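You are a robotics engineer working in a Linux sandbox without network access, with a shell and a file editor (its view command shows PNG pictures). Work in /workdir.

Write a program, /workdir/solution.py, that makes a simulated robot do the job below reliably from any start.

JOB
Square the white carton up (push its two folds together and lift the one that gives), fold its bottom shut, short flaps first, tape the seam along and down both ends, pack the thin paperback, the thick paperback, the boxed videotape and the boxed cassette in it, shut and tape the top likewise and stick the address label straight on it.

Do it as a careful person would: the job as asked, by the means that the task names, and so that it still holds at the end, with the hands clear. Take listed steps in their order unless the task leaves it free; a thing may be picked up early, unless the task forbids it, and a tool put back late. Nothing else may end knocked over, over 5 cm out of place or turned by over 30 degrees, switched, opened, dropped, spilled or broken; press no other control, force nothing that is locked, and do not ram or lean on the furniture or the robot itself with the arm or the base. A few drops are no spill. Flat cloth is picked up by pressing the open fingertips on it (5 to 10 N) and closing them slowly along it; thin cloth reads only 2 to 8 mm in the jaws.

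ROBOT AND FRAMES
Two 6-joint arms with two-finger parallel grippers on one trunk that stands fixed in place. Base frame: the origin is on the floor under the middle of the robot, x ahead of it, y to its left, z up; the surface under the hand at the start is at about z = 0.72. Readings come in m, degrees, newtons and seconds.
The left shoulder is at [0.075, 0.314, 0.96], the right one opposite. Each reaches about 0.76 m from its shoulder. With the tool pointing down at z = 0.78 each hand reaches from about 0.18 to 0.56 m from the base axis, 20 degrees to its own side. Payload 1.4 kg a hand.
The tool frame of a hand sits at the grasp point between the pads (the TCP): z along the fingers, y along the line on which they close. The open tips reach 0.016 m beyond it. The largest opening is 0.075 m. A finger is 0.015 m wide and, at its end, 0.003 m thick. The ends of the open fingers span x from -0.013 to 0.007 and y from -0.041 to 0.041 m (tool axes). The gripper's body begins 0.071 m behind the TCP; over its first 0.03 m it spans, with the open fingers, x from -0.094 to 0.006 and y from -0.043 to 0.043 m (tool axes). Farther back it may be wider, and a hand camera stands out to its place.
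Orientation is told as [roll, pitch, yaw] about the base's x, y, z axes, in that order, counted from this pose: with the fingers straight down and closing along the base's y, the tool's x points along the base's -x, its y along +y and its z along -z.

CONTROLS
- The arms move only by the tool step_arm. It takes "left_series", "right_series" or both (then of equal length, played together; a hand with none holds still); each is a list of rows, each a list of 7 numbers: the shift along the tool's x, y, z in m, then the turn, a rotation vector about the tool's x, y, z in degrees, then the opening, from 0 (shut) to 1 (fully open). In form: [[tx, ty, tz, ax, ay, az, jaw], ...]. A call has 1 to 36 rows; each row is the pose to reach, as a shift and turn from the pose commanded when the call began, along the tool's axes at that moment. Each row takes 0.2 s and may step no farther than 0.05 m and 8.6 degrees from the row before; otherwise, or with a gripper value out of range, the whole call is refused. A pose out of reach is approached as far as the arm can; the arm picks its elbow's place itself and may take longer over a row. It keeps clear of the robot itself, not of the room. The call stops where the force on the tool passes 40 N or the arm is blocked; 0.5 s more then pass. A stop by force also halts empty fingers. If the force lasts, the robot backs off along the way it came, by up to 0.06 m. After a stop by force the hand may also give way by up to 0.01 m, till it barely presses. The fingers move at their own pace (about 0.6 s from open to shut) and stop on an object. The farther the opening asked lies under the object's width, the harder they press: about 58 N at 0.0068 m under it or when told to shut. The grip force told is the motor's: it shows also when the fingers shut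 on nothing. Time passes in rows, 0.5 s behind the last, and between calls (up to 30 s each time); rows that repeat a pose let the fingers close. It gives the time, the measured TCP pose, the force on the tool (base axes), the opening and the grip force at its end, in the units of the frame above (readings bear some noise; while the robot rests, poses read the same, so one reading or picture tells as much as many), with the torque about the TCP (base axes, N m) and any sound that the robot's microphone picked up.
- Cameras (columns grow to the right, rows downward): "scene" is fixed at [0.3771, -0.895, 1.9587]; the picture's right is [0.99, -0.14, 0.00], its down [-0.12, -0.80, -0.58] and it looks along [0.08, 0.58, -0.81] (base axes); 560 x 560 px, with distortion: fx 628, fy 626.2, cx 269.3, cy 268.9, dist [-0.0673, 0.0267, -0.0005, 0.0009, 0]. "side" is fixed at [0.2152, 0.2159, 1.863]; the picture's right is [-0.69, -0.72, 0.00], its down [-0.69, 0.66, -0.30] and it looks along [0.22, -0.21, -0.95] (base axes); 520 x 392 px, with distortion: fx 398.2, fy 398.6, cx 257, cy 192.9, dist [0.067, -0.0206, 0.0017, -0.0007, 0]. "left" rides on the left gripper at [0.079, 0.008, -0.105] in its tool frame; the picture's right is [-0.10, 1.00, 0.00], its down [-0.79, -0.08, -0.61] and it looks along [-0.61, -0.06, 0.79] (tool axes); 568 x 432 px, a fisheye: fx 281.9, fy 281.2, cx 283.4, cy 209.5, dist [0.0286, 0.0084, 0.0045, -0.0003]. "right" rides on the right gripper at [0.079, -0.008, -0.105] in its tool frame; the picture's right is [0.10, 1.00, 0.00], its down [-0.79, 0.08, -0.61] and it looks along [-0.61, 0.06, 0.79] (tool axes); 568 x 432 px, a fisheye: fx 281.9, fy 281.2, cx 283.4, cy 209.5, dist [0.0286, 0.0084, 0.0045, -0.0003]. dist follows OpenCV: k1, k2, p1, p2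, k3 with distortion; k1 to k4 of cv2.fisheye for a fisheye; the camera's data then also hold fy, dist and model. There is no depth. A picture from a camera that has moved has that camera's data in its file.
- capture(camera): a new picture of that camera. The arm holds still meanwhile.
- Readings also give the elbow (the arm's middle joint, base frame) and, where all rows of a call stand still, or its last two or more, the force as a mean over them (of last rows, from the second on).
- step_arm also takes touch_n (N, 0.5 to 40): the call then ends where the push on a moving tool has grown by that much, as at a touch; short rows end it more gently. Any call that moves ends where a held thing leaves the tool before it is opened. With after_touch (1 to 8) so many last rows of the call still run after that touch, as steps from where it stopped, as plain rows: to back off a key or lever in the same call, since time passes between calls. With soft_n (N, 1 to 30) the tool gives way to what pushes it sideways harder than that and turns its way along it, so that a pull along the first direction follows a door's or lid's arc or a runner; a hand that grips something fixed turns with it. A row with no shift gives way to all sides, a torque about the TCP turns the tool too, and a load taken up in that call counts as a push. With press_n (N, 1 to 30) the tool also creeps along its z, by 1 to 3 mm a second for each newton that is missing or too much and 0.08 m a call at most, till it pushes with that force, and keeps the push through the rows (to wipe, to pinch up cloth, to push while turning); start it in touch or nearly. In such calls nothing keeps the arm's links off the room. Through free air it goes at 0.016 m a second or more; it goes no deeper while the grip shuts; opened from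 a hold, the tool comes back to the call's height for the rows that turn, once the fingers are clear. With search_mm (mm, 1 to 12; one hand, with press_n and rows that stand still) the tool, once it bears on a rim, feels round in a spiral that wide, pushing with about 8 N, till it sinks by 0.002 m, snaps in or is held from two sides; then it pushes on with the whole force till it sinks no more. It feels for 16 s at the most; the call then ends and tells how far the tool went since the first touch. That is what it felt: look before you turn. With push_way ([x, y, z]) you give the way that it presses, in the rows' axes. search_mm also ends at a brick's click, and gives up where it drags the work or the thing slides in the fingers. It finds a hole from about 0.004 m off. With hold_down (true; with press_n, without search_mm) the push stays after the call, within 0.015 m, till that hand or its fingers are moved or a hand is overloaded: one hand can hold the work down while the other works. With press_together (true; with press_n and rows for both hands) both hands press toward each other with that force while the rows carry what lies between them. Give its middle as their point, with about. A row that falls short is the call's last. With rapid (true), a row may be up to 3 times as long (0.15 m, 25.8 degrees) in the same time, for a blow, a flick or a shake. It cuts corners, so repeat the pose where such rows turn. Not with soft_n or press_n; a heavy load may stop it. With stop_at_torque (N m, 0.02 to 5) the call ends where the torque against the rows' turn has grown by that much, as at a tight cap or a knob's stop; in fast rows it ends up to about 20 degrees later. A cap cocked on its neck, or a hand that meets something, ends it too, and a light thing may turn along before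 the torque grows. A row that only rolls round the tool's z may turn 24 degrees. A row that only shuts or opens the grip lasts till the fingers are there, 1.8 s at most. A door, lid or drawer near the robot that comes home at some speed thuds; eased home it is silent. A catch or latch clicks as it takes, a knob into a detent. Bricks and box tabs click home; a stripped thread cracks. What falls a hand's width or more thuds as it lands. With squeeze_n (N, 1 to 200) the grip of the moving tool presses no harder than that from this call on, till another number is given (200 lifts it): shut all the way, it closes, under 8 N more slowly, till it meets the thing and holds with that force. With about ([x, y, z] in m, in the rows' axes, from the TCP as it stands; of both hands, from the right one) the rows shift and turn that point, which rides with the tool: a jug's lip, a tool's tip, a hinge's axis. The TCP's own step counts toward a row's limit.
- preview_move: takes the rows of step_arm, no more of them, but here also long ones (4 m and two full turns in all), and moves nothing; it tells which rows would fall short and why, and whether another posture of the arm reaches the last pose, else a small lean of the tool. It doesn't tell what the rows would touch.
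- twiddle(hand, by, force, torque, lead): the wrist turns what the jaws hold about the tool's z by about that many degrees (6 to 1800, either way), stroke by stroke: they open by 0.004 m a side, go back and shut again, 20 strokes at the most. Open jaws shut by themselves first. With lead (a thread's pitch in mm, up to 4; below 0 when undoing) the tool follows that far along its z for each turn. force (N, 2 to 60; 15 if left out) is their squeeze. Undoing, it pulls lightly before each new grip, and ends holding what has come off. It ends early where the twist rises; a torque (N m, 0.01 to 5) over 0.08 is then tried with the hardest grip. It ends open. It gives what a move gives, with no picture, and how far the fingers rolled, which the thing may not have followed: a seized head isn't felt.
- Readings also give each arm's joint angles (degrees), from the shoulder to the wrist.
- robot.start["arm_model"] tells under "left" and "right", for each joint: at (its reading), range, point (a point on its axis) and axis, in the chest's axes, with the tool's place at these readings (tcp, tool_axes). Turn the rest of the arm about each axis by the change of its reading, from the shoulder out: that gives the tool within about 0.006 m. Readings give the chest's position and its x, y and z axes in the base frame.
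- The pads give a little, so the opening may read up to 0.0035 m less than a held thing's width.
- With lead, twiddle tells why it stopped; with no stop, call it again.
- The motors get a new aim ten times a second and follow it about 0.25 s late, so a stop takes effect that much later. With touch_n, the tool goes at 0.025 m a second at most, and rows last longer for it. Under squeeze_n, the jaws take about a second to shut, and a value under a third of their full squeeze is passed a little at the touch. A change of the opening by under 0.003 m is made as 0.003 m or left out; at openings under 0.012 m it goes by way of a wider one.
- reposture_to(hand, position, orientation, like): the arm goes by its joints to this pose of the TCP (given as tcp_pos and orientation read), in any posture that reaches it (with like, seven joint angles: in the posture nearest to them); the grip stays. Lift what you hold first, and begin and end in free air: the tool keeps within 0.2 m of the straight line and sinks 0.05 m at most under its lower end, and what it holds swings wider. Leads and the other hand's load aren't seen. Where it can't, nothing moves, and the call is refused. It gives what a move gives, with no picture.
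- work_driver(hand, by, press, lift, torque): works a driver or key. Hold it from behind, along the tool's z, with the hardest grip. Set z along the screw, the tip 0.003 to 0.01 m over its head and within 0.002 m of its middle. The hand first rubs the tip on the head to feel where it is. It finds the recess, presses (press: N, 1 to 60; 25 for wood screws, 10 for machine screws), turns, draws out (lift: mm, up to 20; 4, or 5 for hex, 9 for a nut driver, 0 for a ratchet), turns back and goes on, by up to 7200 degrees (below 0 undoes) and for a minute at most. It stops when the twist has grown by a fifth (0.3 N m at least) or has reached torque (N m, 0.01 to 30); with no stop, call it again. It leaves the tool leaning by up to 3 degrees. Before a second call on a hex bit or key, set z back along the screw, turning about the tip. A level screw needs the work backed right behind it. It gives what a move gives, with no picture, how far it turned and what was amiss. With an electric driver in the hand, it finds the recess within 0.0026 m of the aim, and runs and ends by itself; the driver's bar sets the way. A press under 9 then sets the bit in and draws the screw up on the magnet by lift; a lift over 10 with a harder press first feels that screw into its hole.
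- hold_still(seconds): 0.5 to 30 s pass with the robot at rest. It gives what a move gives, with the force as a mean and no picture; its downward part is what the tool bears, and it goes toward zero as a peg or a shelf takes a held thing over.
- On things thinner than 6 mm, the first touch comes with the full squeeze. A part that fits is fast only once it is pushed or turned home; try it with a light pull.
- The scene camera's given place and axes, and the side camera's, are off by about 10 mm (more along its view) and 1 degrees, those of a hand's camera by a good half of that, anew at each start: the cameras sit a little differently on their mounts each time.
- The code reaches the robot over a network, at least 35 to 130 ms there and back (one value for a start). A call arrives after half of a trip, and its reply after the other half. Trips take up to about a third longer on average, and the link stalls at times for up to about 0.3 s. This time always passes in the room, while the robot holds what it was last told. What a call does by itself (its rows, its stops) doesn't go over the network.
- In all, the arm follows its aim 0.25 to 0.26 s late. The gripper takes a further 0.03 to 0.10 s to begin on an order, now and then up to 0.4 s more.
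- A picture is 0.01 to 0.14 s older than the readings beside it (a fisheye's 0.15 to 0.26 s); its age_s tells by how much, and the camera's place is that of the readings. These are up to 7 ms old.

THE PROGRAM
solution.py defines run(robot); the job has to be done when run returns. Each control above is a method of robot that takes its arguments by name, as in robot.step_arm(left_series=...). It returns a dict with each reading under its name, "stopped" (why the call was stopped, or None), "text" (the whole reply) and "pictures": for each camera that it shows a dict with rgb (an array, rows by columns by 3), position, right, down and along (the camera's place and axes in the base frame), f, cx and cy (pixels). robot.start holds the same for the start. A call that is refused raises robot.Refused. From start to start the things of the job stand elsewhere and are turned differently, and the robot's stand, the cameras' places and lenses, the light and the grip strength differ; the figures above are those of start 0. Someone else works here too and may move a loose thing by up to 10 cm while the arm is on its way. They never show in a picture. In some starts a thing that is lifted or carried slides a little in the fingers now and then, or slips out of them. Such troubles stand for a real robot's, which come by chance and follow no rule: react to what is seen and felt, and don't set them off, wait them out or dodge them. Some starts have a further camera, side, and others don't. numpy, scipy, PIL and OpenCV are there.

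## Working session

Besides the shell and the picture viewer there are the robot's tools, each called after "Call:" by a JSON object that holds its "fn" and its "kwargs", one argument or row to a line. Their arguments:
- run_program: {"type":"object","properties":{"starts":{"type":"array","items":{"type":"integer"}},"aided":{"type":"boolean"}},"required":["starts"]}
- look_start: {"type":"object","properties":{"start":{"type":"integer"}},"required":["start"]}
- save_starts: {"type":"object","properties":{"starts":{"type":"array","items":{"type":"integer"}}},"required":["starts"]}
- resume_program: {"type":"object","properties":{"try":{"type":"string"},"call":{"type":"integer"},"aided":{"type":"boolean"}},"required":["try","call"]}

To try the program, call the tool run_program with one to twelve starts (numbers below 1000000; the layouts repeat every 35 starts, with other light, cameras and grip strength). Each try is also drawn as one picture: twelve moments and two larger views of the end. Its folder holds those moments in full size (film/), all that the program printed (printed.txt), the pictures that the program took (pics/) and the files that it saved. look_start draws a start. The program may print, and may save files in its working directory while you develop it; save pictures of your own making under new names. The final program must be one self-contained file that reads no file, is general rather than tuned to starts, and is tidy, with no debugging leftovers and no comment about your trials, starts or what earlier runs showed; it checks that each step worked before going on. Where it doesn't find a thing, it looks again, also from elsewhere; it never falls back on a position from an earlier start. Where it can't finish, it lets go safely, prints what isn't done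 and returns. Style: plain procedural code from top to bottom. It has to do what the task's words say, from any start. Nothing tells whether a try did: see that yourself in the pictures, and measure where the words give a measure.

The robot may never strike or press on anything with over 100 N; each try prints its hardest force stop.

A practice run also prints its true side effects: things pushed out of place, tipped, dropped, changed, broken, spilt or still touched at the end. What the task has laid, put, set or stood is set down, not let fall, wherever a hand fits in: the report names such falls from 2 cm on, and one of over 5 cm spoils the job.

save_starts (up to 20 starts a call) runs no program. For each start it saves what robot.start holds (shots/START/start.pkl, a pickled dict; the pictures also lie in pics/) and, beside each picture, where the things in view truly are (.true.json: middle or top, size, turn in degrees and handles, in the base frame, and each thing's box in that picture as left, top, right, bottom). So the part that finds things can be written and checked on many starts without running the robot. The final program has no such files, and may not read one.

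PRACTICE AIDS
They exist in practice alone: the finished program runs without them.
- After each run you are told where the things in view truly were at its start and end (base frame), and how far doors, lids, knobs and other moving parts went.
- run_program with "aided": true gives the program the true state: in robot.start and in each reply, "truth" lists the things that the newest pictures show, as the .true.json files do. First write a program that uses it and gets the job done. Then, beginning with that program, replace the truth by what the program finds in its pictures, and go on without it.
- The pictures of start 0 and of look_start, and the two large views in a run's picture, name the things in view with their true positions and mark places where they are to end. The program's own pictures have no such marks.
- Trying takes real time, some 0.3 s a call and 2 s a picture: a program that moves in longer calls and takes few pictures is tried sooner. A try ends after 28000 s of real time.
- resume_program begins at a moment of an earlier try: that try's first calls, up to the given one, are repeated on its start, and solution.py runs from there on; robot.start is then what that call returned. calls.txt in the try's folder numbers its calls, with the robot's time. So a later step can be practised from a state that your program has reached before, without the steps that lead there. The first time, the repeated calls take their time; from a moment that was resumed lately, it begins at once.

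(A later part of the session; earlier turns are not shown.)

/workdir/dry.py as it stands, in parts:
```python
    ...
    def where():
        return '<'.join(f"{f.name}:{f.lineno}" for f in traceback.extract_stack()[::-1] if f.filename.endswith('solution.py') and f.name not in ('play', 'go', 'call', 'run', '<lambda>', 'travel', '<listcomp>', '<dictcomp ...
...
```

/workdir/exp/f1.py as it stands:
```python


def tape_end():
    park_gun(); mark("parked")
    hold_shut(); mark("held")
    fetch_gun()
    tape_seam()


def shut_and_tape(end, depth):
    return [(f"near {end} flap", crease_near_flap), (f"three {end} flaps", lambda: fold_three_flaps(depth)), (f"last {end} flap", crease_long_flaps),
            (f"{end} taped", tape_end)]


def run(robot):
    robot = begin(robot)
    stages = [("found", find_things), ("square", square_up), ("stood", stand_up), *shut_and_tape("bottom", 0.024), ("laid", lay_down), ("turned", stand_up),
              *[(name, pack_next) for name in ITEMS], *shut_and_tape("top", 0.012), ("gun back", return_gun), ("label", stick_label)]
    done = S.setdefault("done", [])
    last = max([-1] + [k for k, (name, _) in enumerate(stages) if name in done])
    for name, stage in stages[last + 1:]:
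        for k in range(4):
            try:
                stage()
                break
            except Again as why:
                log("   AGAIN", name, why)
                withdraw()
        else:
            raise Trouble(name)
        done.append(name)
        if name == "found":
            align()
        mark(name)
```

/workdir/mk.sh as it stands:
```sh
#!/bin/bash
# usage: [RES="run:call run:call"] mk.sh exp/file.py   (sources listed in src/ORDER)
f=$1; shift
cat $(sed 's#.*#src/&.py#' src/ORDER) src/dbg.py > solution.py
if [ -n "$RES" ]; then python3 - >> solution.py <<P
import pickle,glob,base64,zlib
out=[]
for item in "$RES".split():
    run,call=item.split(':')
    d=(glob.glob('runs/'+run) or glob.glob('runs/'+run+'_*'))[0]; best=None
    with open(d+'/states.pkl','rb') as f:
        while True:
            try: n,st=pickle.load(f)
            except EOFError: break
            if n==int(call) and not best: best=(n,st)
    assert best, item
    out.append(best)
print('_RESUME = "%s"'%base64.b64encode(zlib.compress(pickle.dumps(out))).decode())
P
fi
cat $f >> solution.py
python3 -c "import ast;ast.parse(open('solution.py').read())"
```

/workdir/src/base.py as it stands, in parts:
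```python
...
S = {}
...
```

```bash
cd /workdir && cat src/turn.py src/pack.py src/label.py
```

```text
# ---------------------------------------------------------------- turning the carton between both hands

def end_grip(h, x, c, clear=0.0, force=0.0):
    """A hand's shut fingertips at the middle of an end wall; x tells how it is toed in, pitched and rolled."""
    side = (1, -1)[h == "right"]
    d, m, u = c["R"].T
    R = axes(-side * sind(x[0]) * d - cosd(x[0]) * (cosd(x[1]) * u + sind(x[1]) * m), x=d) @ rot(EZ, x[2] - 90)
    return leaning(h, finger(c["at"] + side * (LONG / 2 + CARD + 0.002 + clear) * d - 0.008 * u, R, 0), -side * force * d)


def tipped(c, goal, tip, s, lift=0.0):
    """The standing carton, part of its way to (x, y, azimuth), where it is tipped toward the robot by an angle."""
    R = rot(EZ, (goal[2] - heading(c["R"][:, 0])) * min(1, 1.6 * s)) @ rot(c["R"][:, 0], tip * s) @ c["R"]
    at = c["at"] + (goal - c["at"]) * s * (2 - s)
    at[2] = TABLE + lift - R[2] @ vec(0, -WIDE / 2 - CARD, TABLE - c["at"][2])
    return carton(at, R, c["shear"], c["flaps"])


def best_carry(c, goal, tip, pitch, lift):
    """A place near the goal for the carton, and the two hands' grips on the way there."""
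    wish, things = vec(*goal, 36, pitch, 0, 36, pitch, 0), obstacles("table", "carton")

    def merit(x):
        path = [tipped(c, x[:3], tip, s, lift) for s in (0.3, 0.6, 1)]
        least = min(0.02, min(gap(carton_balls(now), things) for now in path), x[0] - 0.1 - S["edge"], (min(x[3], x[6]) - 22) / 250)
        for h, grip in zip(HANDS, (x[3:6], x[6:])):
            ways = [end_grip(h, grip, now) for now in path] + [end_grip(h, grip, now, 0.02) for now in (c, path[-1])]
            least = min(least, ease(h, ways, "carton"))
        return least - np.abs(x - wish) @ (0.06, 0.06, 2e-4, 1e-4, 5e-5, 3e-4, 1e-4, 5e-5, 3e-4)
    x, room = search(merit, [wish], (0.012, 0.015, 4, 4, 6, 4, 4, 6, 4), 120)
    log("   carry", np.round(x, 3), room)
    return x[:3], dict(left=x[3:6], right=x[6:])


def carry(goal, tip, pitch, lift):
    """Takes the standing carton between both hands, turns it, tips it by an angle and sets it down."""
    c = S["carton"]
    goal, grips = best_carry(c, goal, tip, pitch, lift)
    end = tipped(c, goal, tip, 1)

    def both(*steps):
        return {h: [end_grip(h, grips[h], *step) for step in steps] for h in HANDS}
    approach(**{h: ways[0] for h, ways in both((c, 0.025)).items()})
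    go(**both((c, 0.004), (c,), (c, 0, 7)), step=0.007, rest=1)
    check("squeezed", HANDS)
    go(**both(*[(tipped(c, goal, tip, s, lift), 0, 7) for s in np.linspace(0, 1, 9)], (tipped(c, goal, tip, 1, -0.003), 0, 7)), step=0.015, turn=5)
    go(**both((end,), (end, 0.02)), step=0.012)
    put_carton(carton(end["at"], end["R"] * vec(-1, 1, -1), 90, c["flaps"][::-1]) if tip else end)
    locate(*[c][:tip])
    check("carried")


def bring(wish, near=0.025, turn=4):
    """Finds the standing carton, and carries it to a place unless it is there."""
    locate()
    for k in range(3):
        goal = work_spot(S["carton"], wish)
        if not apart(S["carton"], goal, near + 0.01 * k, turn + 3 * k):
            return
        carry((*goal["at"][:2], heading(goal["R"][:, 0])), 0, 40, 0.003)


def lay_down():
    bring(WORK, 0.04, 10)
    carry((0.45, 0, 90), 90, 76, 0.014)
    if S["carton"]["R"][2, 2] > 0.5:
        raise Again("the carton is not turned over")


# ---------------------------------------------------------------- taking items from the rack

def item_balls(name):
    """Points round both faces of an item, from its middle."""
    ring = np.array([(x, y, z) for x in (-1, -0.5, 0, 0.5, 1) for y in (-1, 1) for z in (-1, -0.33, 0.33, 1) if 1 in (abs(x), abs(z))])
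    return ring * ITEMS[name]["size"] / 2


def item_grip(name, lean, from_end=0.03, depth=None):
    """The left hand's pose in an item's frame: on its spine, leaning toward its far end."""
    length, _, height = ITEMS[name]["size"]
    R = axes((-sind(lean), 0, -cosd(lean)), x=EX)
    return vec(from_end - length / 2, 0, height / 2 - (depth or ITEMS[name]["depth"])) - R @ FINGER_END, R


def holding(pose, grip, jaw=0.0):
    return pose[0] + pose[1] @ grip[0], pose[1] @ grip[1], jaw


def held_pose(grip):
    R = S["left"]["R"] @ grip[1].T
    return S["left"]["p"] - R @ grip[0], R


def raised(pose, lift):
    return pose[0] + lift * EZ, pose[1]


def in_rack(name, rack, side=0):
    item = ITEMS[name]
    return beside(rack, 0, item["slot"], RACK_FLOOR - TABLE + item["size"][2] / 2), rot(EZ, rack[1] + side)


def best_grip(name, racks, grips):
    """The side and the grip that suit an item at these places of the rack, and the degrees of room that they leave the joints."""
    def room(side, grip):
        return min(solve("left", *holding(raised(in_rack(name, rack, side), z), grip)[:2])[1] for rack in racks for z in (0, 0.03))
    return max(((side, grip, min(10.0, float(room(side, grip)))) for grip in grips for side in (0, 180)), key=lambda choice: choice[2])


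def packing_grip(name, rack):
    return best_grip(name, [rack], [item_grip(name, lean) for lean in (33, 36, 40)])


def see_rack():
    """Finds the rack anew by the items that are still in it."""
    SHAPES["rack"] = [spine(name, ITEMS[name]["slot"]) for name in S["racked"]], 0.04 * len(S["racked"])
    for _ in range(3):
        old = S["rack"]
        middle = np.mean([in_rack(name, old)[0] for name in S["racked"]], 0)
        cams = [view("left", middle + 0.03 * EZ, 0, 0.28)] + pictures()
        put_rack(spot_of("rack", cams, old[0], 0.12, old[1], 45, ["left"]))
        if np.linalg.norm(S["rack"][0] - old[0]) < 0.04:
            break


def grip_item(name, side, grip, wary=True):
    """Grips an item in the rack, and gives the hand's pose in its frame; None if the item isn't there."""
    thick, hand, rack, pose = ITEMS[name]["size"][1], S["left"], S["rack"], in_rack(name, S["rack"], side)
    jaw = (thick + 0.02) / 0.075
    travel("left", holding((pose[0] + pose[1] @ vec(0.02, 0, 0.07), pose[1]), grip, jaw), rest=1)
    cams = pictures("left")
    at, yaw, contrast = find(cams, SHAPES["rack"][0], rack[0], 0.12, rack[1], 30)
    log("   hover", name, np.round(1000 * (at - rack[0]) @ pose[1]), yaw - rack[1], contrast)
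    if wary and (np.linalg.norm(at - rack[0]) > 0.012 or abs(yaw - rack[1]) > 7):
        return None
    S.setdefault("spines", {})[name] = lettering(cams[-1], name, pose)[0]
    go(left=[holding(raised(pose, z), grip, jaw) for z in (0.04, 0.005)], step=0.015, rest=1)
    settle(times=5, left=holding(pose, grip, jaw))
    go(left=(None, None, 0), rest=2, squeeze_n=200)
    log("   gripped", name, hand["width"], np.round(1000 * (pose[1].T @ (hand["p"] - pose[0]) - grip[0])), np.round(rotvec(pose[1].T @ hand["R"] @ grip[1].T)))
    if abs(hand["width"] - thick + 0.001) < 0.003:
        return (hand["p"] - pose[0]) @ pose[1] * vec(1, 0, 1), axes(hand["R"][:, 2] @ pose[1] * vec(1, 0, 1), x=EX)
    go(left=[(None, None, jaw)] * 2 + [holding(raised(pose, 0.07), grip, jaw)])
    return None


def place_for_rack(names, home):
    """The place nearest to its own at which the rack offers these items to the left hand."""
    things = obstacles("table", "rack", *ITEMS)
    for size, turn, pull in sorted((abs(pull) / 0.05 + (turn / 20) ** 2, turn, pull) for turn in range(-20, 21, 5) for pull in np.arange(-12, 13) / 100):
        spot = beside(home, 0, pull), home[1] + turn
        corners = np.array([(*beside(spot, x, y, 0.02), 0) for x in (-0.1, 0, 0.1) for y in (-0.1, 0, 0.1)])
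        if all(packing_grip(name, spot)[2] > (7 if size else 3) for name in names) and (size == 0 or gap(corners, things) > 0.01):
            return spot
    return home


def move_rack(to, wary):
    """Drags the rack by the videotape."""
    name, start = "boxed videotape", S["rack"]
    side, grip, _ = best_grip(name, [start, to], [item_grip(name, lean, 0.095, 0.033) for lean in (15, 25, 5, 35, -5)])
    grip = grip_item(name, side, grip, wary)
    if grip:
        first, last = held_pose(grip), in_rack(name, to, side)
        across = last[1][:, 1] * ((last[0] - first[0]) @ last[1][:, 1])
        force, twist, n = 5 * across / max(np.linalg.norm(across), 0.01), 0.0, 2 + int(np.linalg.norm(across) / 0.015)
        for k in range(1, n + 4):
            at, R = blend(first, last, min(1.0, k / n))
            go(left=leaning("left", holding((at + 0.005 * EZ, rot(EZ, twist) @ R), grip), force, at - 0.04 * EZ), step=0.008, turn=3, rest=1)
            now = held_pose(grip)
            lack, lag = (at - now[0]) @ R[:, 1], rotvec(R @ now[1].T)[2]
            force, twist = R[:, 1] * np.clip(force @ R[:, 1] + 200 * lack, -16, 16), np.clip(twist + 0.7 * lag, -14, 14)
            log("   drag", np.round(1000 * (at - now[0]) @ R), np.round(rotvec(R @ now[1].T) @ R), np.round(force, 1), twist, S["left"]["width"])
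            if k >= n and abs(lack) < 0.004 and abs(lag) < 3:
                break
        pose = vec(*now[0][:2], first[0][2]), rot(EZ, heading(now[1][:, 0]))
        go(left=[holding(pose, grip, jaw) for jaw in (0, 0, 0.62, 0.62, 0.62)] + [holding(raised(pose, 0.07), grip, 0.62)], step=0.015)
        put_rack(to)
        S["rack moved"] = True
    see_rack()
    ti("moved"); log(S["rack"], to)


def offer(names):
    """Brings the rack to where these items can be taken, as near to its own place as can be."""
    see_rack()
    for k in range(4):
        if not S.get("rack moved"):
            S["rack's place"] = S["rack"]
        to = place_for_rack(names, S["rack's place"])
        near = np.linalg.norm(to[0] - S["rack"][0]) < 0.025 and abs(wrapped(to[1] - S["rack"][1])) < 12
        if near and all(packing_grip(name, S["rack"])[2] > 3 for name in names):
            return
        move_rack(to, k == 0)


def in_hand(name, grip):
    """The grip as the hand's camera shows it."""
    cam, (at, R), tip = look("left"), held_pose(grip), finger_now("left")
    cam["hidden"][:] = 0
    same = recognise(cam, name, [(at, R)], 2)[1]
    poses = [(tip + R @ (rot(EY, pitch) @ ((at - tip) @ R) + z * EZ), R @ rot(EY, pitch)) for pitch in range(-10, 25, 2) for z in np.arange(-6, 3) / 500]
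    pose, likeness = recognise(cam, name, poses, 6)
    log("   in hand", same, likeness, np.round(1000 * (pose[0] - at) @ R), np.round(rotvec(R.T @ pose[1])))
    return grip


# ---------------------------------------------------------------- packing

OVER_FLAPS = HIGH + FLAP + 0.014


def in_carton(name, d, m, lift, pitch=0.0, tilt=0.0):
    """An item's pose with its lowest corner that far over the carton's floor."""
    R = rot(EX, tilt) @ rot(EY, pitch)
    return rim_at(d, m, CARD - HIGH + lift + np.abs(R[2]) @ ITEMS[name]["size"] / 2), S["carton"]["R"] @ R


def lead(grip, poses, step=0.015):
    """Leads the held item through poses; what it then lacks is added to later poses."""
    shift, turn = S["trim"]
    reply = go(left=[holding((at + shift, turned(turn) @ R), grip) for at, R in poses], step=step, turn=5, rest=1)
    at, R = held_pose(grip)
    S["trim"] = np.clip(shift + 0.7 * (poses[-1][0] - at), -0.015, 0.015), np.clip(turn + 0.7 * rotvec(poses[-1][1] @ R.T), -5, 5)
    Rc = S["carton"]["R"]
    log("   L", S["robot"].n, "want", np.round(1000 * (poses[-1][0] - rim_at(0, 0, CARD - HIGH)) @ Rc), "err", np.round(1000 * (at - poses[-1][0]) @ Rc), np.round(rotvec(R @ poses[-1][1].T) @ Rc, 1), "F", np.round(S["left"]["force"] @ Rc), "w", S["left"]["width"])
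    return reply


def take_item(name):
    """Lifts an item out of the rack, and gives the hand's pose in its frame."""
    hand = S["left"]
    for k in range(4):
        grip = grip_item(name, *packing_grip(name, S["rack"])[:2], k == 0)
        if grip:
            break
        see_rack()
    else:
        raise Trouble(f"the {name} is not gripped")
    points, pose = (item_balls(name) - grip[0]) @ grip[1], held_pose(grip)
    hand.update(load=[np.c_[points, np.zeros(len(points))]], weight=(ITEMS[name]["weight"], -grip[0] @ grip[1]))
    del S["room"][name]
    S["racked"].remove(name)
    back = unit((hand["shoulder"] - pose[0]) * vec(1, 1, 0)) @ pose[1][:, 0] * pose[1][:, 0]
    go(left=[holding(raised(pose, 0.04), grip), holding((pose[0] + 0.15 * EZ + 0.05 * back, pose[1]), grip)], step=0.02, rest=1)
    return in_hand(name, grip)


def pack(name):
    """Stands an item in the carton beside the others, and shoves them up to the far wall with it."""
    (length, thick, _), (first, last, low, end, tilt) = ITEMS[name]["size"], ITEMS[name]["lane"]
    bring(WORK, 0.02, 7)
    grip = take_item(name)
    camera = (grip[0] + grip[1] @ WRIST[-1, :3])[0] + WRIST[-1, 3]
    d, pitch = (length / 2 - camera) / 2, 47 - heading(-grip[1][::-2, 2])

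    def at(m, *lifts):
        return [in_carton(name, np.interp(z, (0.09, OVER_FLAPS), (d, d / 2)), m, z, np.interp(z, (0.06, OVER_FLAPS), (0, pitch)), tilt) for z in lifts]
    for _ in range(3):
        travel("left", holding(at(first, OVER_FLAPS)[0], grip), rest=1)
        if watch("right"):
            break
    check("over"); in_hand(name, grip); ti("over", [name], 1); log("      held", np.round(1000 * (held_pose(grip)[0] - rim_at(0, 0, CARD - HIGH)) @ S["carton"]["R"]), round(rotvec(S["carton"]["R"].T @ held_pose(grip)[1])[1])); mark("over")
    S["trim"] = np.zeros(3), np.zeros(3)
    for lifts in ([OVER_FLAPS], (0.16, 0.12), (0.09, 0.06), [low]):
        lead(grip, at(first, *lifts))
    lead(grip, at(last, low, max(end, 0.006)), 0.006)
    lead(grip, at(last, end), 0.006)
    jaw = (thick + 0.01) / 0.075
    let_go("left", jaw)
    go(left=[holding(pose, grip, jaw) for pose in at(last, 0.03, 0.06)], step=0.015, rest=1)
    cam = look("left"); ti("off", [n for n in ITEMS if n not in S["racked"]], 1)
    middle, R = in_carton(name, d, last, 0)
    pose, likeness = recognise(cam, name, [(middle, R @ rot(EZ, turn)) for turn in np.arange(-8, 8.1, 2)], 25)
    log("      inside", np.round(1000 * (pose[0] - rim_at()) @ R), round(heading((R.T @ pose[1])[:, 0])), likeness)
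    go(left=[holding(pose, grip, jaw) for pose in at(last / 2, 0.11, 0.16)])


def pack_next():
    name = S["racked"][0]
    if len(S["racked"]) % 2 == 0:
        offer(S["racked"][:2])
    pack(name)


# ---------------------------------------------------------------- the label

LABEL_TOP, LANE = 0.803, 0.02


def label_pinch(at, way, x, jaw=0.0):
    """The right hand pinching the label's end at a point while the label runs a level way; x is its slope and its skew."""
    return finger(at, axes(cosd(x[0]) * way - sind(x[0]) * EZ, y=EZ) @ rot(EY, x[1]), jaw)


def take_label():
    """Peels the label off the feeder."""
    old = S["label"]
    put("label", spot_of("label", pictures() + [view("right", old[0] + 0.083 * EZ)], old[0], 0.12, old[1], 40, ["right"]))
    spot, way = S["label"], rot(EZ, S["label"][1]) @ EX
    log("   label", spot); tl()

    def pinch_at(x, back, up, jaw=0.0):
        return label_pinch(beside(spot, -0.043 - back, 0, LABEL_TOP - TABLE + 0.004 + up), way, x, jaw)

    def merit(x):
        ways = [pinch_at(x, 0.035, 0.01, 0.5), pinch_at(x, 0, 0, 0.5), pinch_at(x, 0, 0.09)]
        return min(ease("right", ways, "label"), 0.022) - np.abs(x - (28, 0)) @ (4e-4, 3e-4)
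    x, room = search(merit, [(28, 0)], (6, 10), 40)
    log("   pinch", x, room)
    travel("right", pinch_at(x, 0.035, 0.01, 0.5), rest=1)
    reach_to("right", pinch_at(x, 0.025, 0.005, 0.5))
    reach_to("right", pinch_at(x, 0, 0, 0.5))
    go(right=(None, None, 0), rest=2, squeeze_n=200)
    del S["room"]["label"][1]
    go(right=[pinch_at(x, 0, 0.07), pinch_at(x, 0, 0.13)], step=0.01); snap("right"); snap(); tl()
    return x[1]


def rub(d, m, force=0.0, above=0.0, jaw=0.0):
    """The left hand's fingertips on the carton's top."""
    return leaning("left", finger(rim_at(d, m, CARD + above), tilted(0, 35, 0), jaw), -force * EZ)


def stick_label():
    bring(FACING, 0.04, 10)
    skew = take_label()
    mark("peeled")

    def held(d, z, jaw=0.0):
        return label_pinch(rim_at(d, LANE, CARD + z), S["carton"]["R"][:, 0], (30, skew), jaw)
    for _ in range(3):
        travel("right", held(-0.025, 0.11), rest=1)
        if watch("left"):
            break
    for d, z in ((-0.025, 0.085), (-0.025, 0.05), (-0.035, 0.025), (-0.044, 0.006)):
        reach_to("right", held(d, z), 1)
    snap("left"); snap(); tl(1)
    travel("left", rub(0.03, LANE, 0, 0.03))
    go(left=[rub(0.03, LANE), rub(0.03, LANE, 5)], step=0.01, rest=2)
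    go(right=[held(-0.044, 0.011, 0.17)] * 3 + [held(-0.08, 0.014, 0.17)], step=0.008)
    aside("right")
    go(left=[rub(0.03, LANE), rub(0.03, LANE, 0, 0.025)])
    for jaw in (0, 0.65):
        go(left=[rub(-0.06, LANE, 0, 0.025, jaw)], rest=1)
        go(left=[rub(-0.06, LANE, 0, 0, jaw), rub(-0.06, LANE, 6, 0, jaw), rub(0.065, LANE, 6, 0, jaw), rub(0.065, LANE, 0, 0.025, jaw)], step=0.01)
    locate(); check("labelled"); tl(1)
```

```bash
cd /workdir && cat src/dbg.py dry.py dry_extra.py lg.sh
```

```text
# ---------------------------------------------------------------- debugging
import pickle as _pickle, base64 as _b64, zlib as _zlib
np.set_printoptions(precision=4, suppress=True, linewidth=200)
_shots = [0]
_RESUME = None


def log(*a):
    a = [round(float(x), 4) if isinstance(x, (float, np.floating)) else x for x in a]
    with open("log.txt", "a") as f:
        print(*a, file=f)


def show(tag, hands=HANDS):
    r = S["last"]
    out = f"[{tag}] t={r.get('time')} {(r.get('stopped') or '')[:70]}"
    for h in hands:
        m = S[h]
        out += f"\n   {h[0]} p={m['p']} err={np.round((m['p'] - m['aim'][0]) * 1000)} rerr={np.round(rotvec(m['R'] @ m['aim'][1].T))} F={m['force']} w={m['width']} q={np.round(m['q'])}"
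    log(out)


def snap(*names):
    return [look(n) for n in names or S["fixed"] if n in S]


def truth():
    return S["truth"]


def tt(tag=""):
    out = f"   T {tag} t={S['last'].get('time')}:"
    parts = []
    for n, t in truth().items():
        if not t.get("fresh"):
            continue
        if n == "white carton":
            out += f" C{t['centre']} yaw {t['yaw']} tilt {t['tilt']};"
        elif "now" in t:
            w = n.split()
            parts.append(f"{w[3][0]}{w[2][0]}={t['now']:g}")
    log(out, " ".join(sorted(parts)))


class _Proxy:
    def __init__(self, robot, n):
        self._r, self.n, self.start, self.Refused = robot, n, robot.start, robot.Refused

    def __getattr__(self, name):
        f = getattr(self._r, name)

        def call(**kw):
            _save()
            r = f(**kw)
            self.n += 1
            _seen(r)
            if r.get("stopped") and "as much as was asked" not in r["stopped"]:
                log("   !! call", self.n, name, r["stopped"][:150])
            if "sound" in r.get("text", "") or "heard" in r.get("text", ""):
                log("   ~~ call", self.n, [l for l in r["text"].split("\n") if "sound" in l or "heard" in l])
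            return r
        return call


def _seen(r):
    for t in S.setdefault("truth", {}).values():
        t["fresh"] = False
    for t in r.get("truth") or []:
        S["truth"][t["name"]] = dict(t, fresh=True)


_saved = set()
def _save(force=False):
    if S["robot"].n in _saved and not force:
        return
    _saved.add(S["robot"].n)
    st = {k: v for k, v in S.items() if k not in ("robot", "cams")}
    st["last"] = {k: v for k, v in st["last"].items() if k != "pictures"}
    with open("states.pkl", "ab") as f:
        _pickle.dump((S["robot"].n, st), f)


_play = play
def play(tracks, **options):
    _save()
    return _play(tracks, **options)


def mark(name):
    _save(True)
    log("#### mark", name, "call", S["robot"].n, "t", S["last"].get("time"))


_begin = begin
def begin(robot):
    if _RESUME:
        states = _pickle.loads(_zlib.decompress(_b64.b64decode(_RESUME)))
        key = lambda r: np.r_[r["left_joint angles"], r["right_joint angles"], r["time"]]
        n, st = min(states, key=lambda s: np.abs(key(s[1]["last"]) - key(robot.start)).sum())
        S.update(st)
        S["room"].setdefault("trunk", [box((-0.04, 0, 0.66), (0.4, 0.9, 0.4))])
        for h in HANDS:
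            S[h] = {**dict(load=[], weight=None, unsure=False), **S[h]}
        S["robot"] = _Proxy(robot, n)
        note(robot.start if "left_joint angles" in robot.start else S["last"])
    else:
        _begin(_Proxy(robot, 0))
    _seen(robot.start)
    return S["robot"]


_look = look
def look(h):
    cam = _look(h)
    ok, jpg = cv2.imencode(".png", cam["rgb"])
    _pickle.dump(dict(cam=dict(cam, rgb=jpg), truth=S.get("truth"), n=S["robot"].n, state={k: v for k, v in S.items() if k not in ('robot', 'last', 'truth')}), open(f"look_{S['robot'].n:04d}_{h}.pkl", "wb"))
    return cam


def align():
    """the rigid 2-D map from the true frame to mine"""
    T = truth()
    if "address label" not in T:
        return
    a = [T["address label"]["centre"], T["blue tape gun"]["handles"][0], (vec(*T["thin paperback"]["centre"]) + T["boxed cassette"]["centre"]) / 2]
    a, b = np.array(a)[:, :2], np.array([S["label"][0], S["gun"][0], S["rack"][0]])[:, :2]
    R = square((b - b.mean(0)).T @ (a - a.mean(0)))
    S["frame"] = (R, b.mean(0) - R @ a.mean(0))


def mine(p):
    R, t = S.get("frame", (np.eye(2), 0))
    return np.r_[R @ np.array(p[:2]) + t, p[2]]


def check(tag, hands=()):
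    """the standing carton's estimate against the truth"""
    c, T = S["carton"], truth()
    out = f"   [{tag}] t={S['last'].get('time')} n={S['robot'].n} at {np.round(c['at'] * 1000)} az {heading(c['R'][:, 0]):.1f} sh {c['shear']:.0f} fl {np.round(c['flaps'][0])} seen {c.get('seen', 0):.2f}"
    t = T.get("white carton")
    if t and t["fresh"]:
        R, _ = S.get("frame", (np.eye(2), 0))
        w = mine(t["centre"]); k = 1 if (w - c["at"]) @ c["R"][:, 1] > 0 else 3
        mid, _, o = wall(c, k)
        out += f" | err {np.round(1000 * (mid + o * CARD / 2 - w) @ c['R'])} {wrapped(heading(c['R'][:, 0]) - t['yaw'] - heading(R[:, 0]), 180):.1f} tilt {t['tilt']}"
    end = "top" if not S["racked"] else "bottom"
    out += " | " + " ".join(f"{n.split()[2][0]}{t['now']:.0f}" for n, t in sorted(T.items()) if t["fresh"] and (end + " flap" in n or "left wall" in n))
    log(out)
    for h in hands:
        top = c["at"] + HIGH / 2 * c["R"][:, 2]
        log("       ", h[0], "tip", np.round(1000 * (finger_now(h) - top) @ c["R"]), "err", np.round(1000 * (S[h]["p"] - S[h]["aim"][0]) @ c["R"]),
            "rerr", np.round(rotvec(S[h]["R"] @ S[h]["aim"][1].T) @ c["R"]), "F", np.round(S[h]["force"] @ c["R"]), "w", S[h]["width"])


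def true_grip():
    """the hand's pose in the gun's frame, from the truth"""
    g, r = truth()["blue tape gun"], S["right"]
    h = mine(g["handles"][0]); u = unit(mine(g["centre"]) - h)
    y = r["R"][:, 1] * np.sign(S["grip"][1][1, 1]); y = unit(y - u * (y @ u))
    Rg = np.column_stack([u, y, np.cross(u, y)]) @ rot(EZ, -math.degrees(math.atan2(0.018, 0.0925)))
    return Rg.T @ (r["p"] - h), Rg.T @ r["R"]


def tg(tag):
    g = truth().get("blue tape gun")
    if not g or not g["fresh"]:
        return log("   G", tag, "unseen", "w", S["right"]["width"])
    G, mineG = true_grip(), S["grip"]
    log("   G", tag, "n", S["robot"].n, "handle", np.round(1000 * mine(g["handles"][0])), g["yaw"], g["tilt"], "w", S["right"]["width"], "grip", np.round(1000 * mineG[0]), "true", np.round(1000 * G[0]),
        "rot", np.round(rotvec(G[1] @ mineG[1].T), 1), "err", np.round(1000 * (S["right"]["p"] - S["right"]["aim"][0])), "q", np.round(S["right"]["q"]))


def report(step):
    if S["robot"].start.get("truth") or truth():
        snap("side" if "side" in S else "scene")
    g = S["grip"]; a = roller_now(); R = S["carton"]["R"]
    if "blue tape gun" in truth():
        S["grip"] = true_grip()
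    b = roller_now(); X = (S["right"]["R"] @ S["grip"][1].T)[:, 0]; S["grip"] = g
    t = truth().get("white carton"); err = ""
    if t and t["fresh"]:
        c = S["carton"]; w = mine(t["centre"]); mid, _, o = wall(c, 1 if (w - c["at"]) @ R[:, 1] > 0 else 3)
        err = np.round(1000 * (w - mid - o * CARD / 2) @ R), t["yaw"]
    log("   R", S["robot"].n, np.round(vec(*step) * (1000, 1000, 1, 1, 1)), "is", np.round(1000 * a), np.round(1000 * b), "beta", round(heading((-X[2], -X @ R[:, 0]))), "trim", np.round(S["trim"] * 1000), "carton", *err)


def ti(tag, names=ITEMS, rel=False):
    """the items' true places"""
    out = f"   I {tag} n={S['robot'].n}:"
    for n in names:
        t = truth().get(n)
        if t and t["fresh"]:
            p = mine(t["centre"])
            if rel:
                out += f" {n.split()[rel - 1][:5]} {np.round(1000 * (p - rim_at(0, 0, -HIGH + CARD)) @ S['carton']['R'])} y{wrapped(t['yaw'] - heading(S['carton']['R'][:, 0]), 180):.0f} t{t['tilt']}"
            else:
                out += f" {np.round(1000 * p)} y{t['yaw']} t{t['tilt']}"
    log(out)


def tl(rel=0):
    t = truth().get("address label")
    if not t or not t["fresh"]:
        return log("   A unseen")
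    p = mine(t["centre"]); c = S["carton"]
    log("   A", S["robot"].n, np.round(1000 * ((p - rim_at(0, 0, CARD)) @ c["R"] if rel else p)), "yaw", wrapped(t["yaw"] + 90 - rel * heading(c["R"][:, 0]), 180), "tilt", t["tilt"], t["size"], t.get("foot_top_z"), {k: v for k, v in t.items() if k not in "name centre size yaw tilt foot_top_z fresh".split()})
"""dry run of solution.py from its embedded resume state(s) with a perfect robot and no pictures"""
import sys, os, pickle, base64, zlib, numpy as np, traceback, time
os.makedirs('/tmp/dry', exist_ok=True); src = open('/workdir/solution.py').read(); os.chdir('/tmp/dry')
def dry(k):
    G = {}; exec(compile(src, '/workdir/solution.py', 'exec'), G); S = G['S']
    sts = pickle.loads(zlib.decompress(base64.b64decode(G['_RESUME'])))
    if k >= len(sts): return False
    n, st = sts[k]; warn = {}
    def where():
        return '<'.join(f"{f.name}:{f.lineno}" for f in traceback.extract_stack()[::-1] if f.filename.endswith('solution.py') and f.name not in ('play', 'go', 'call', 'run', '<lambda>', 'travel', '<listcomp>', '<dictcomp>'))[:70]
    class R:
        Refused = RuntimeError
        start = st['last']; t = st['last']['time']; calls = 0; pics = 0
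        def reply(s):
            r = dict(stopped=None, text='heard: rip snap', time=round(s.t, 1)); s.calls += 1
            for h in G['HANDS']:
                q = np.zeros(7); q[G['JOINTS']] = S[h]['sent']
                r.update({h + '_joint angles': q, h + '_width': max(S[h]['jaw'] * 0.075, 0.022 if "take_gun" in where() else G["ITEMS"][next(f for f, _ in traceback.walk_stack(None) if f.f_code.co_name == "grip_item").f_locals["name"]]["size"][1] - 0.002 if "grip_item" in where() else 0.003), h + '_wrist_force': np.zeros(3)})
            return r
        def step_arm(s, left_series=None, right_series=None, **o):
            for h, rows in (('left', left_series), ('right', right_series)):
                if rows:
                    a = np.array([[0] * 7] + rows); d = np.diff(a, axis=0)
                    assert np.isfinite(a).all() and len(rows) <= 36 and np.linalg.norm(d[:, :3], axis=1).max() <= 0.05 and 0 <= a[:, 6].min() and a[:, 6].max() <= 1, rows
                    if max(np.linalg.norm(G['rotvec'](G['turned'](p[3:6]).T @ G['turned'](q[3:6]))) for p, q in zip(a, a[1:])) > 8.6: warn[where()] = 'TURN'
            s.t += 0.5 + 0.2 * len(left_series or right_series); return s.reply()
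        def hold_still(s, seconds): s.t += seconds; return s.reply()
    wr = G['within_reach']
    play = G['play']
    def played(tracks, **o):
        for h, tr in tracks.items():
            room = min(G['solve'](h, p, Rr)[1] for p, Rr, j in tr)
            g = {name: min(G['gap'](G['arm_balls'](h, p, Rr, j), b) for p, Rr, j in tr[::2]) for name, b in S['room'].items() if name not in ('carton', 'table') and b}
            near = min(g, key=g.get)
            if room < 4.5 or g[near] < 0.004: warn[where() + ' ' + h[0]] = f"room {room:.0f} {near} {g[near]*1000:.0f}"
        ends = {h: tracks[h][-1] if h in tracks else S[h]['aim'] + (S[h]['jaw'],) for h in G['HANDS']}
        b = G['between'](*[G['arm_balls'](h, *w) for h, w in ends.items()])
        if b < 0.012: warn[where() + ' arms'] = f"{b*1000:.0f}"
        return play(tracks, **o)
    r = R()
    def look(name): r.pics += 1; return dict(name=name)
    G.update(play=played, look=look, has_moved=lambda *a, **k: False, fit_carton=lambda cams, c, **k: dict(c, seen=0.9),
             spot_of=lambda name, cams, centre, reach, yaw=0, *a, **k: (G['vec'](centre[0], centre[1], 0.72), yaw), log=lambda *a: print(*a) if os.environ.get("V") and "~~" not in str(a[0]) else None, check=lambda *a, **k: None, tt=lambda *a: None, tg=lambda *a: None, ti=lambda *a, **k: None, report=lambda *a: None, true_grip=lambda: S["grip"])
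    if os.path.exists('/workdir/dry_extra.py'): exec(open('/workdir/dry_extra.py').read(), G)
    t = time.time()
    try: G['run'](r)
    except Exception: print(''.join(traceback.format_exc().splitlines(True)[-7:]))
    for w, v in warn.items(): print('  ', w, v)
    print(f"dry {k}: calls {r.calls} pictures {r.pics} sim {r.t:.0f}s cpu {time.time() - t:.0f}s done {S.get('done')}")
    return True
k = 0
while dry(k): k += 1
recognise = lambda cam, name, poses, reach: (poses[len(poses) // 2], 0.8)
lettering = lambda *a: (0, 0)
in_hand = lambda name, grip: grip
find = lambda cams, shapes, centre, reach, yaw=0, turn=0: (centre, yaw, 0.5)
see_gun = lambda: None
tl = lambda *a: None
#!/bin/bash
# usage: lg.sh [run-glob] ; env W width, X flaps to drop, G grep -v pattern
for d in $(ls -d runs/${1:-$(ls runs | tail -1 | cut -d_ -f1)}*); do echo "== $d"
cat $d/log.txt | grep -Ev "${G:-^$}" | sed -E "s/ ${X:-t}[bflr]=[-0-9.]+//g; s/ w[br]=[-0-9.]+//g; s/ tilt 90//; s/\. +/ /g; s/\.\]/]/g; s/  +/ /g; s/\b0\.([0-9])/.\1/g" | cut -c1-${W:-150}; done
```

```bash
cd /workdir && ls runs | tail -30 | tr '\n' ' ' && grep "####" runs/085_start1*/log.txt; RES="085_start1:69 085_start1:80" ./mk.sh exp/f1.py && time python3 dry.py 2>&1 | tail -50
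```

```text
069_start9 070_start9 071_start9 072_start9 073_start9 074_start9 075_start9 076_start9 077_start9 078_start9 079_start9 080_start9 081_start9 082_start9 083_start9 084_start9 085_start0 085_start1 085_start2 085_start3 086_start2 087_start0 087_start2 087_start3 087_start4 087_start5 087_start6 088_start9 089_start9 090_start6 #### mark found call 29 t 40.8
#### mark placed call 46 t 81.6
#### mark square call 69 t 128.6
#### mark stood call 80 t 149.9
#### mark short call 113 t 201.8
#### mark long call 141 t 265.0
#### mark held call 146 t 272.3
#### mark gun call 175 t 307.6
#### mark hold call 199 t 342.9
#### mark taped call 228 t 393.9
#### mark laid call 239 t 427.0
#### mark turned call 249 t 451.1
#### mark over call 279 t 480.4
#### mark thin paperback call 294 t 497.6
#### mark over call 320 t 524.2
#### mark thick paperback call 335 t 543.5
#### mark over call 357 t 568.3
#### mark boxed videotape call 372 t 587.0
#### mark over call 391 t 607.6
#### mark boxed cassette call 406 t 624.4
#### mark packed call 406 t 624.4
#### mark short2 call 444 t 679.2
#### mark long2 call 472 t 742.1
#### mark held2 call 477 t 749.4
#### mark gun2 call 491 t 765.0
#### mark hold call 515 t 798.9
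#### mark taped2 call 544 t 848.5
#### mark gun back call 560 t 866.7
#### mark facing call 571 t 892.1
#### mark peeled call 586 t 910.1
#### mark label call 615 t 951.0
Traceback (most recent call last):
  File "/workdir/dry.py", line 46, in dry
    try: G['run'](r)
         ~~~~~~~~^^^
  File "/workdir/solution.py", line 2283, in run
    raise Trouble(name)
Trouble: bottom taped

   reach_to:442<take_gun:1548<shift_gun:1569<park_gun:1592<tape_end:2257 r room 52 gun -11
   take_gun:1549<shift_gun:1569<park_gun:1592<tape_end:2257 r room 52 gun -12
   shift_gun:1573<park_gun:1592<tape_end:2257 r room 44 label -53
   let_go:450<withdraw:458 l room 4 trunk 59
   withdraw:456 l room 4 trunk 59
dry 0: calls 89 pictures 72 sim 336s cpu 3s done ['found', 'square', 'stood', 'near bottom flap', 'three bottom flaps', 'last bottom flap']
Traceback (most recent call last):
  File "/workdir/dry.py", line 46, in dry
    try: G['run'](r)
         ~~~~~~~~^^^
  File "/workdir/solution.py", line 2283, in run
    raise Trouble(name)
Trouble: bottom taped

   crease_long:1406<fold_three_flaps:1417 l room 4 trunk 59
   reach_to:442<take_gun:1548<shift_gun:1569<park_gun:1592<tape_end:2257 r room 52 gun -11
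   take_gun:1549<shift_gun:1569<park_gun:1592<tape_end:2257 r room 52 gun -12
   shift_gun:1573<park_gun:1592<tape_end:2257 r room 44 label -53
   let_go:450<withdraw:458 l room 4 trunk 59
   withdraw:456 l room 4 trunk 59
dry 1: calls 80 pictures 61 sim 339s cpu 3s done ['found', 'square', 'stood', 'near bottom flap', 'three bottom flaps', 'last bottom flap']
real	0m6.429s
user	0m6.403s
sys	0m0.107s
```

```bash
cd /workdir && python3 - <<'E'
s=open('dry.py').read()
s=s.replace("""max(S[h]['jaw'] * 0.075, 0.022 if "take_gun" in where()""","""max(S[h]['jaw'] * 0.075, 0.022 if "take_gun" in where() or S[h]["load"]""")
open('dry.py','w').write(s)
E
RES="085_start1:69" ./mk.sh exp/f1.py && V=1 python3 dry.py 2>&1 | grep -v "^   L " | tail -70
```

```text
   stand [ 0.03 40.   28.  ] 0.025 [ 0.44  -0.03   0.858] 130.0 0.016754157138589295
   width 0.003
#### mark stood call 78 t 148.1
   flap 0 0.003
#### mark near bottom flap call 86 t 162.5
   flap 2 0.003
   flap 3 0.003
   lean 76
#### mark three bottom flaps call 108 t 226.0
   flap 1 0.003
   lean 76
#### mark last bottom flap call 119 t 264.8
   parking [-0.2027  0.0033 32.5254] 0.02
   room at gun 0.01593112566361909
#### mark parked call 126 t 277.7
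   AGAIN bottom taped the long flaps are not both held down
#### mark parked call 137 t 296.0
   AGAIN bottom taped the long flaps are not both held down
#### mark parked call 148 t 313.9
   AGAIN bottom taped the long flaps are not both held down
#### mark parked call 159 t 331.8
   AGAIN bottom taped the long flaps are not both held down
Traceback (most recent call last):
  File "/workdir/dry.py", line 46, in dry
    try: G['run'](r)
         ~~~~~~~~^^^
  File "/workdir/solution.py", line 2283, in run
    raise Trouble(name)
Trouble: bottom taped

   reach_to:442<take_gun:1548<shift_gun:1569<park_gun:1592<tape_end:2257 r room 52 gun -11
   take_gun:1549<shift_gun:1569<park_gun:1592<tape_end:2257 r room 57 gun -12
   lay_gun:1562<shift_gun:1575<park_gun:1592<tape_end:2257 r room 41 board -2
dry 0: calls 101 pictures 95 sim 350s cpu 3s done ['found', 'square', 'stood', 'near bottom flap', 'three bottom flaps', 'last bottom flap']
```

```bash
cd /workdir && ./mk.sh exp/f1.py
```

```text
(no output)
```

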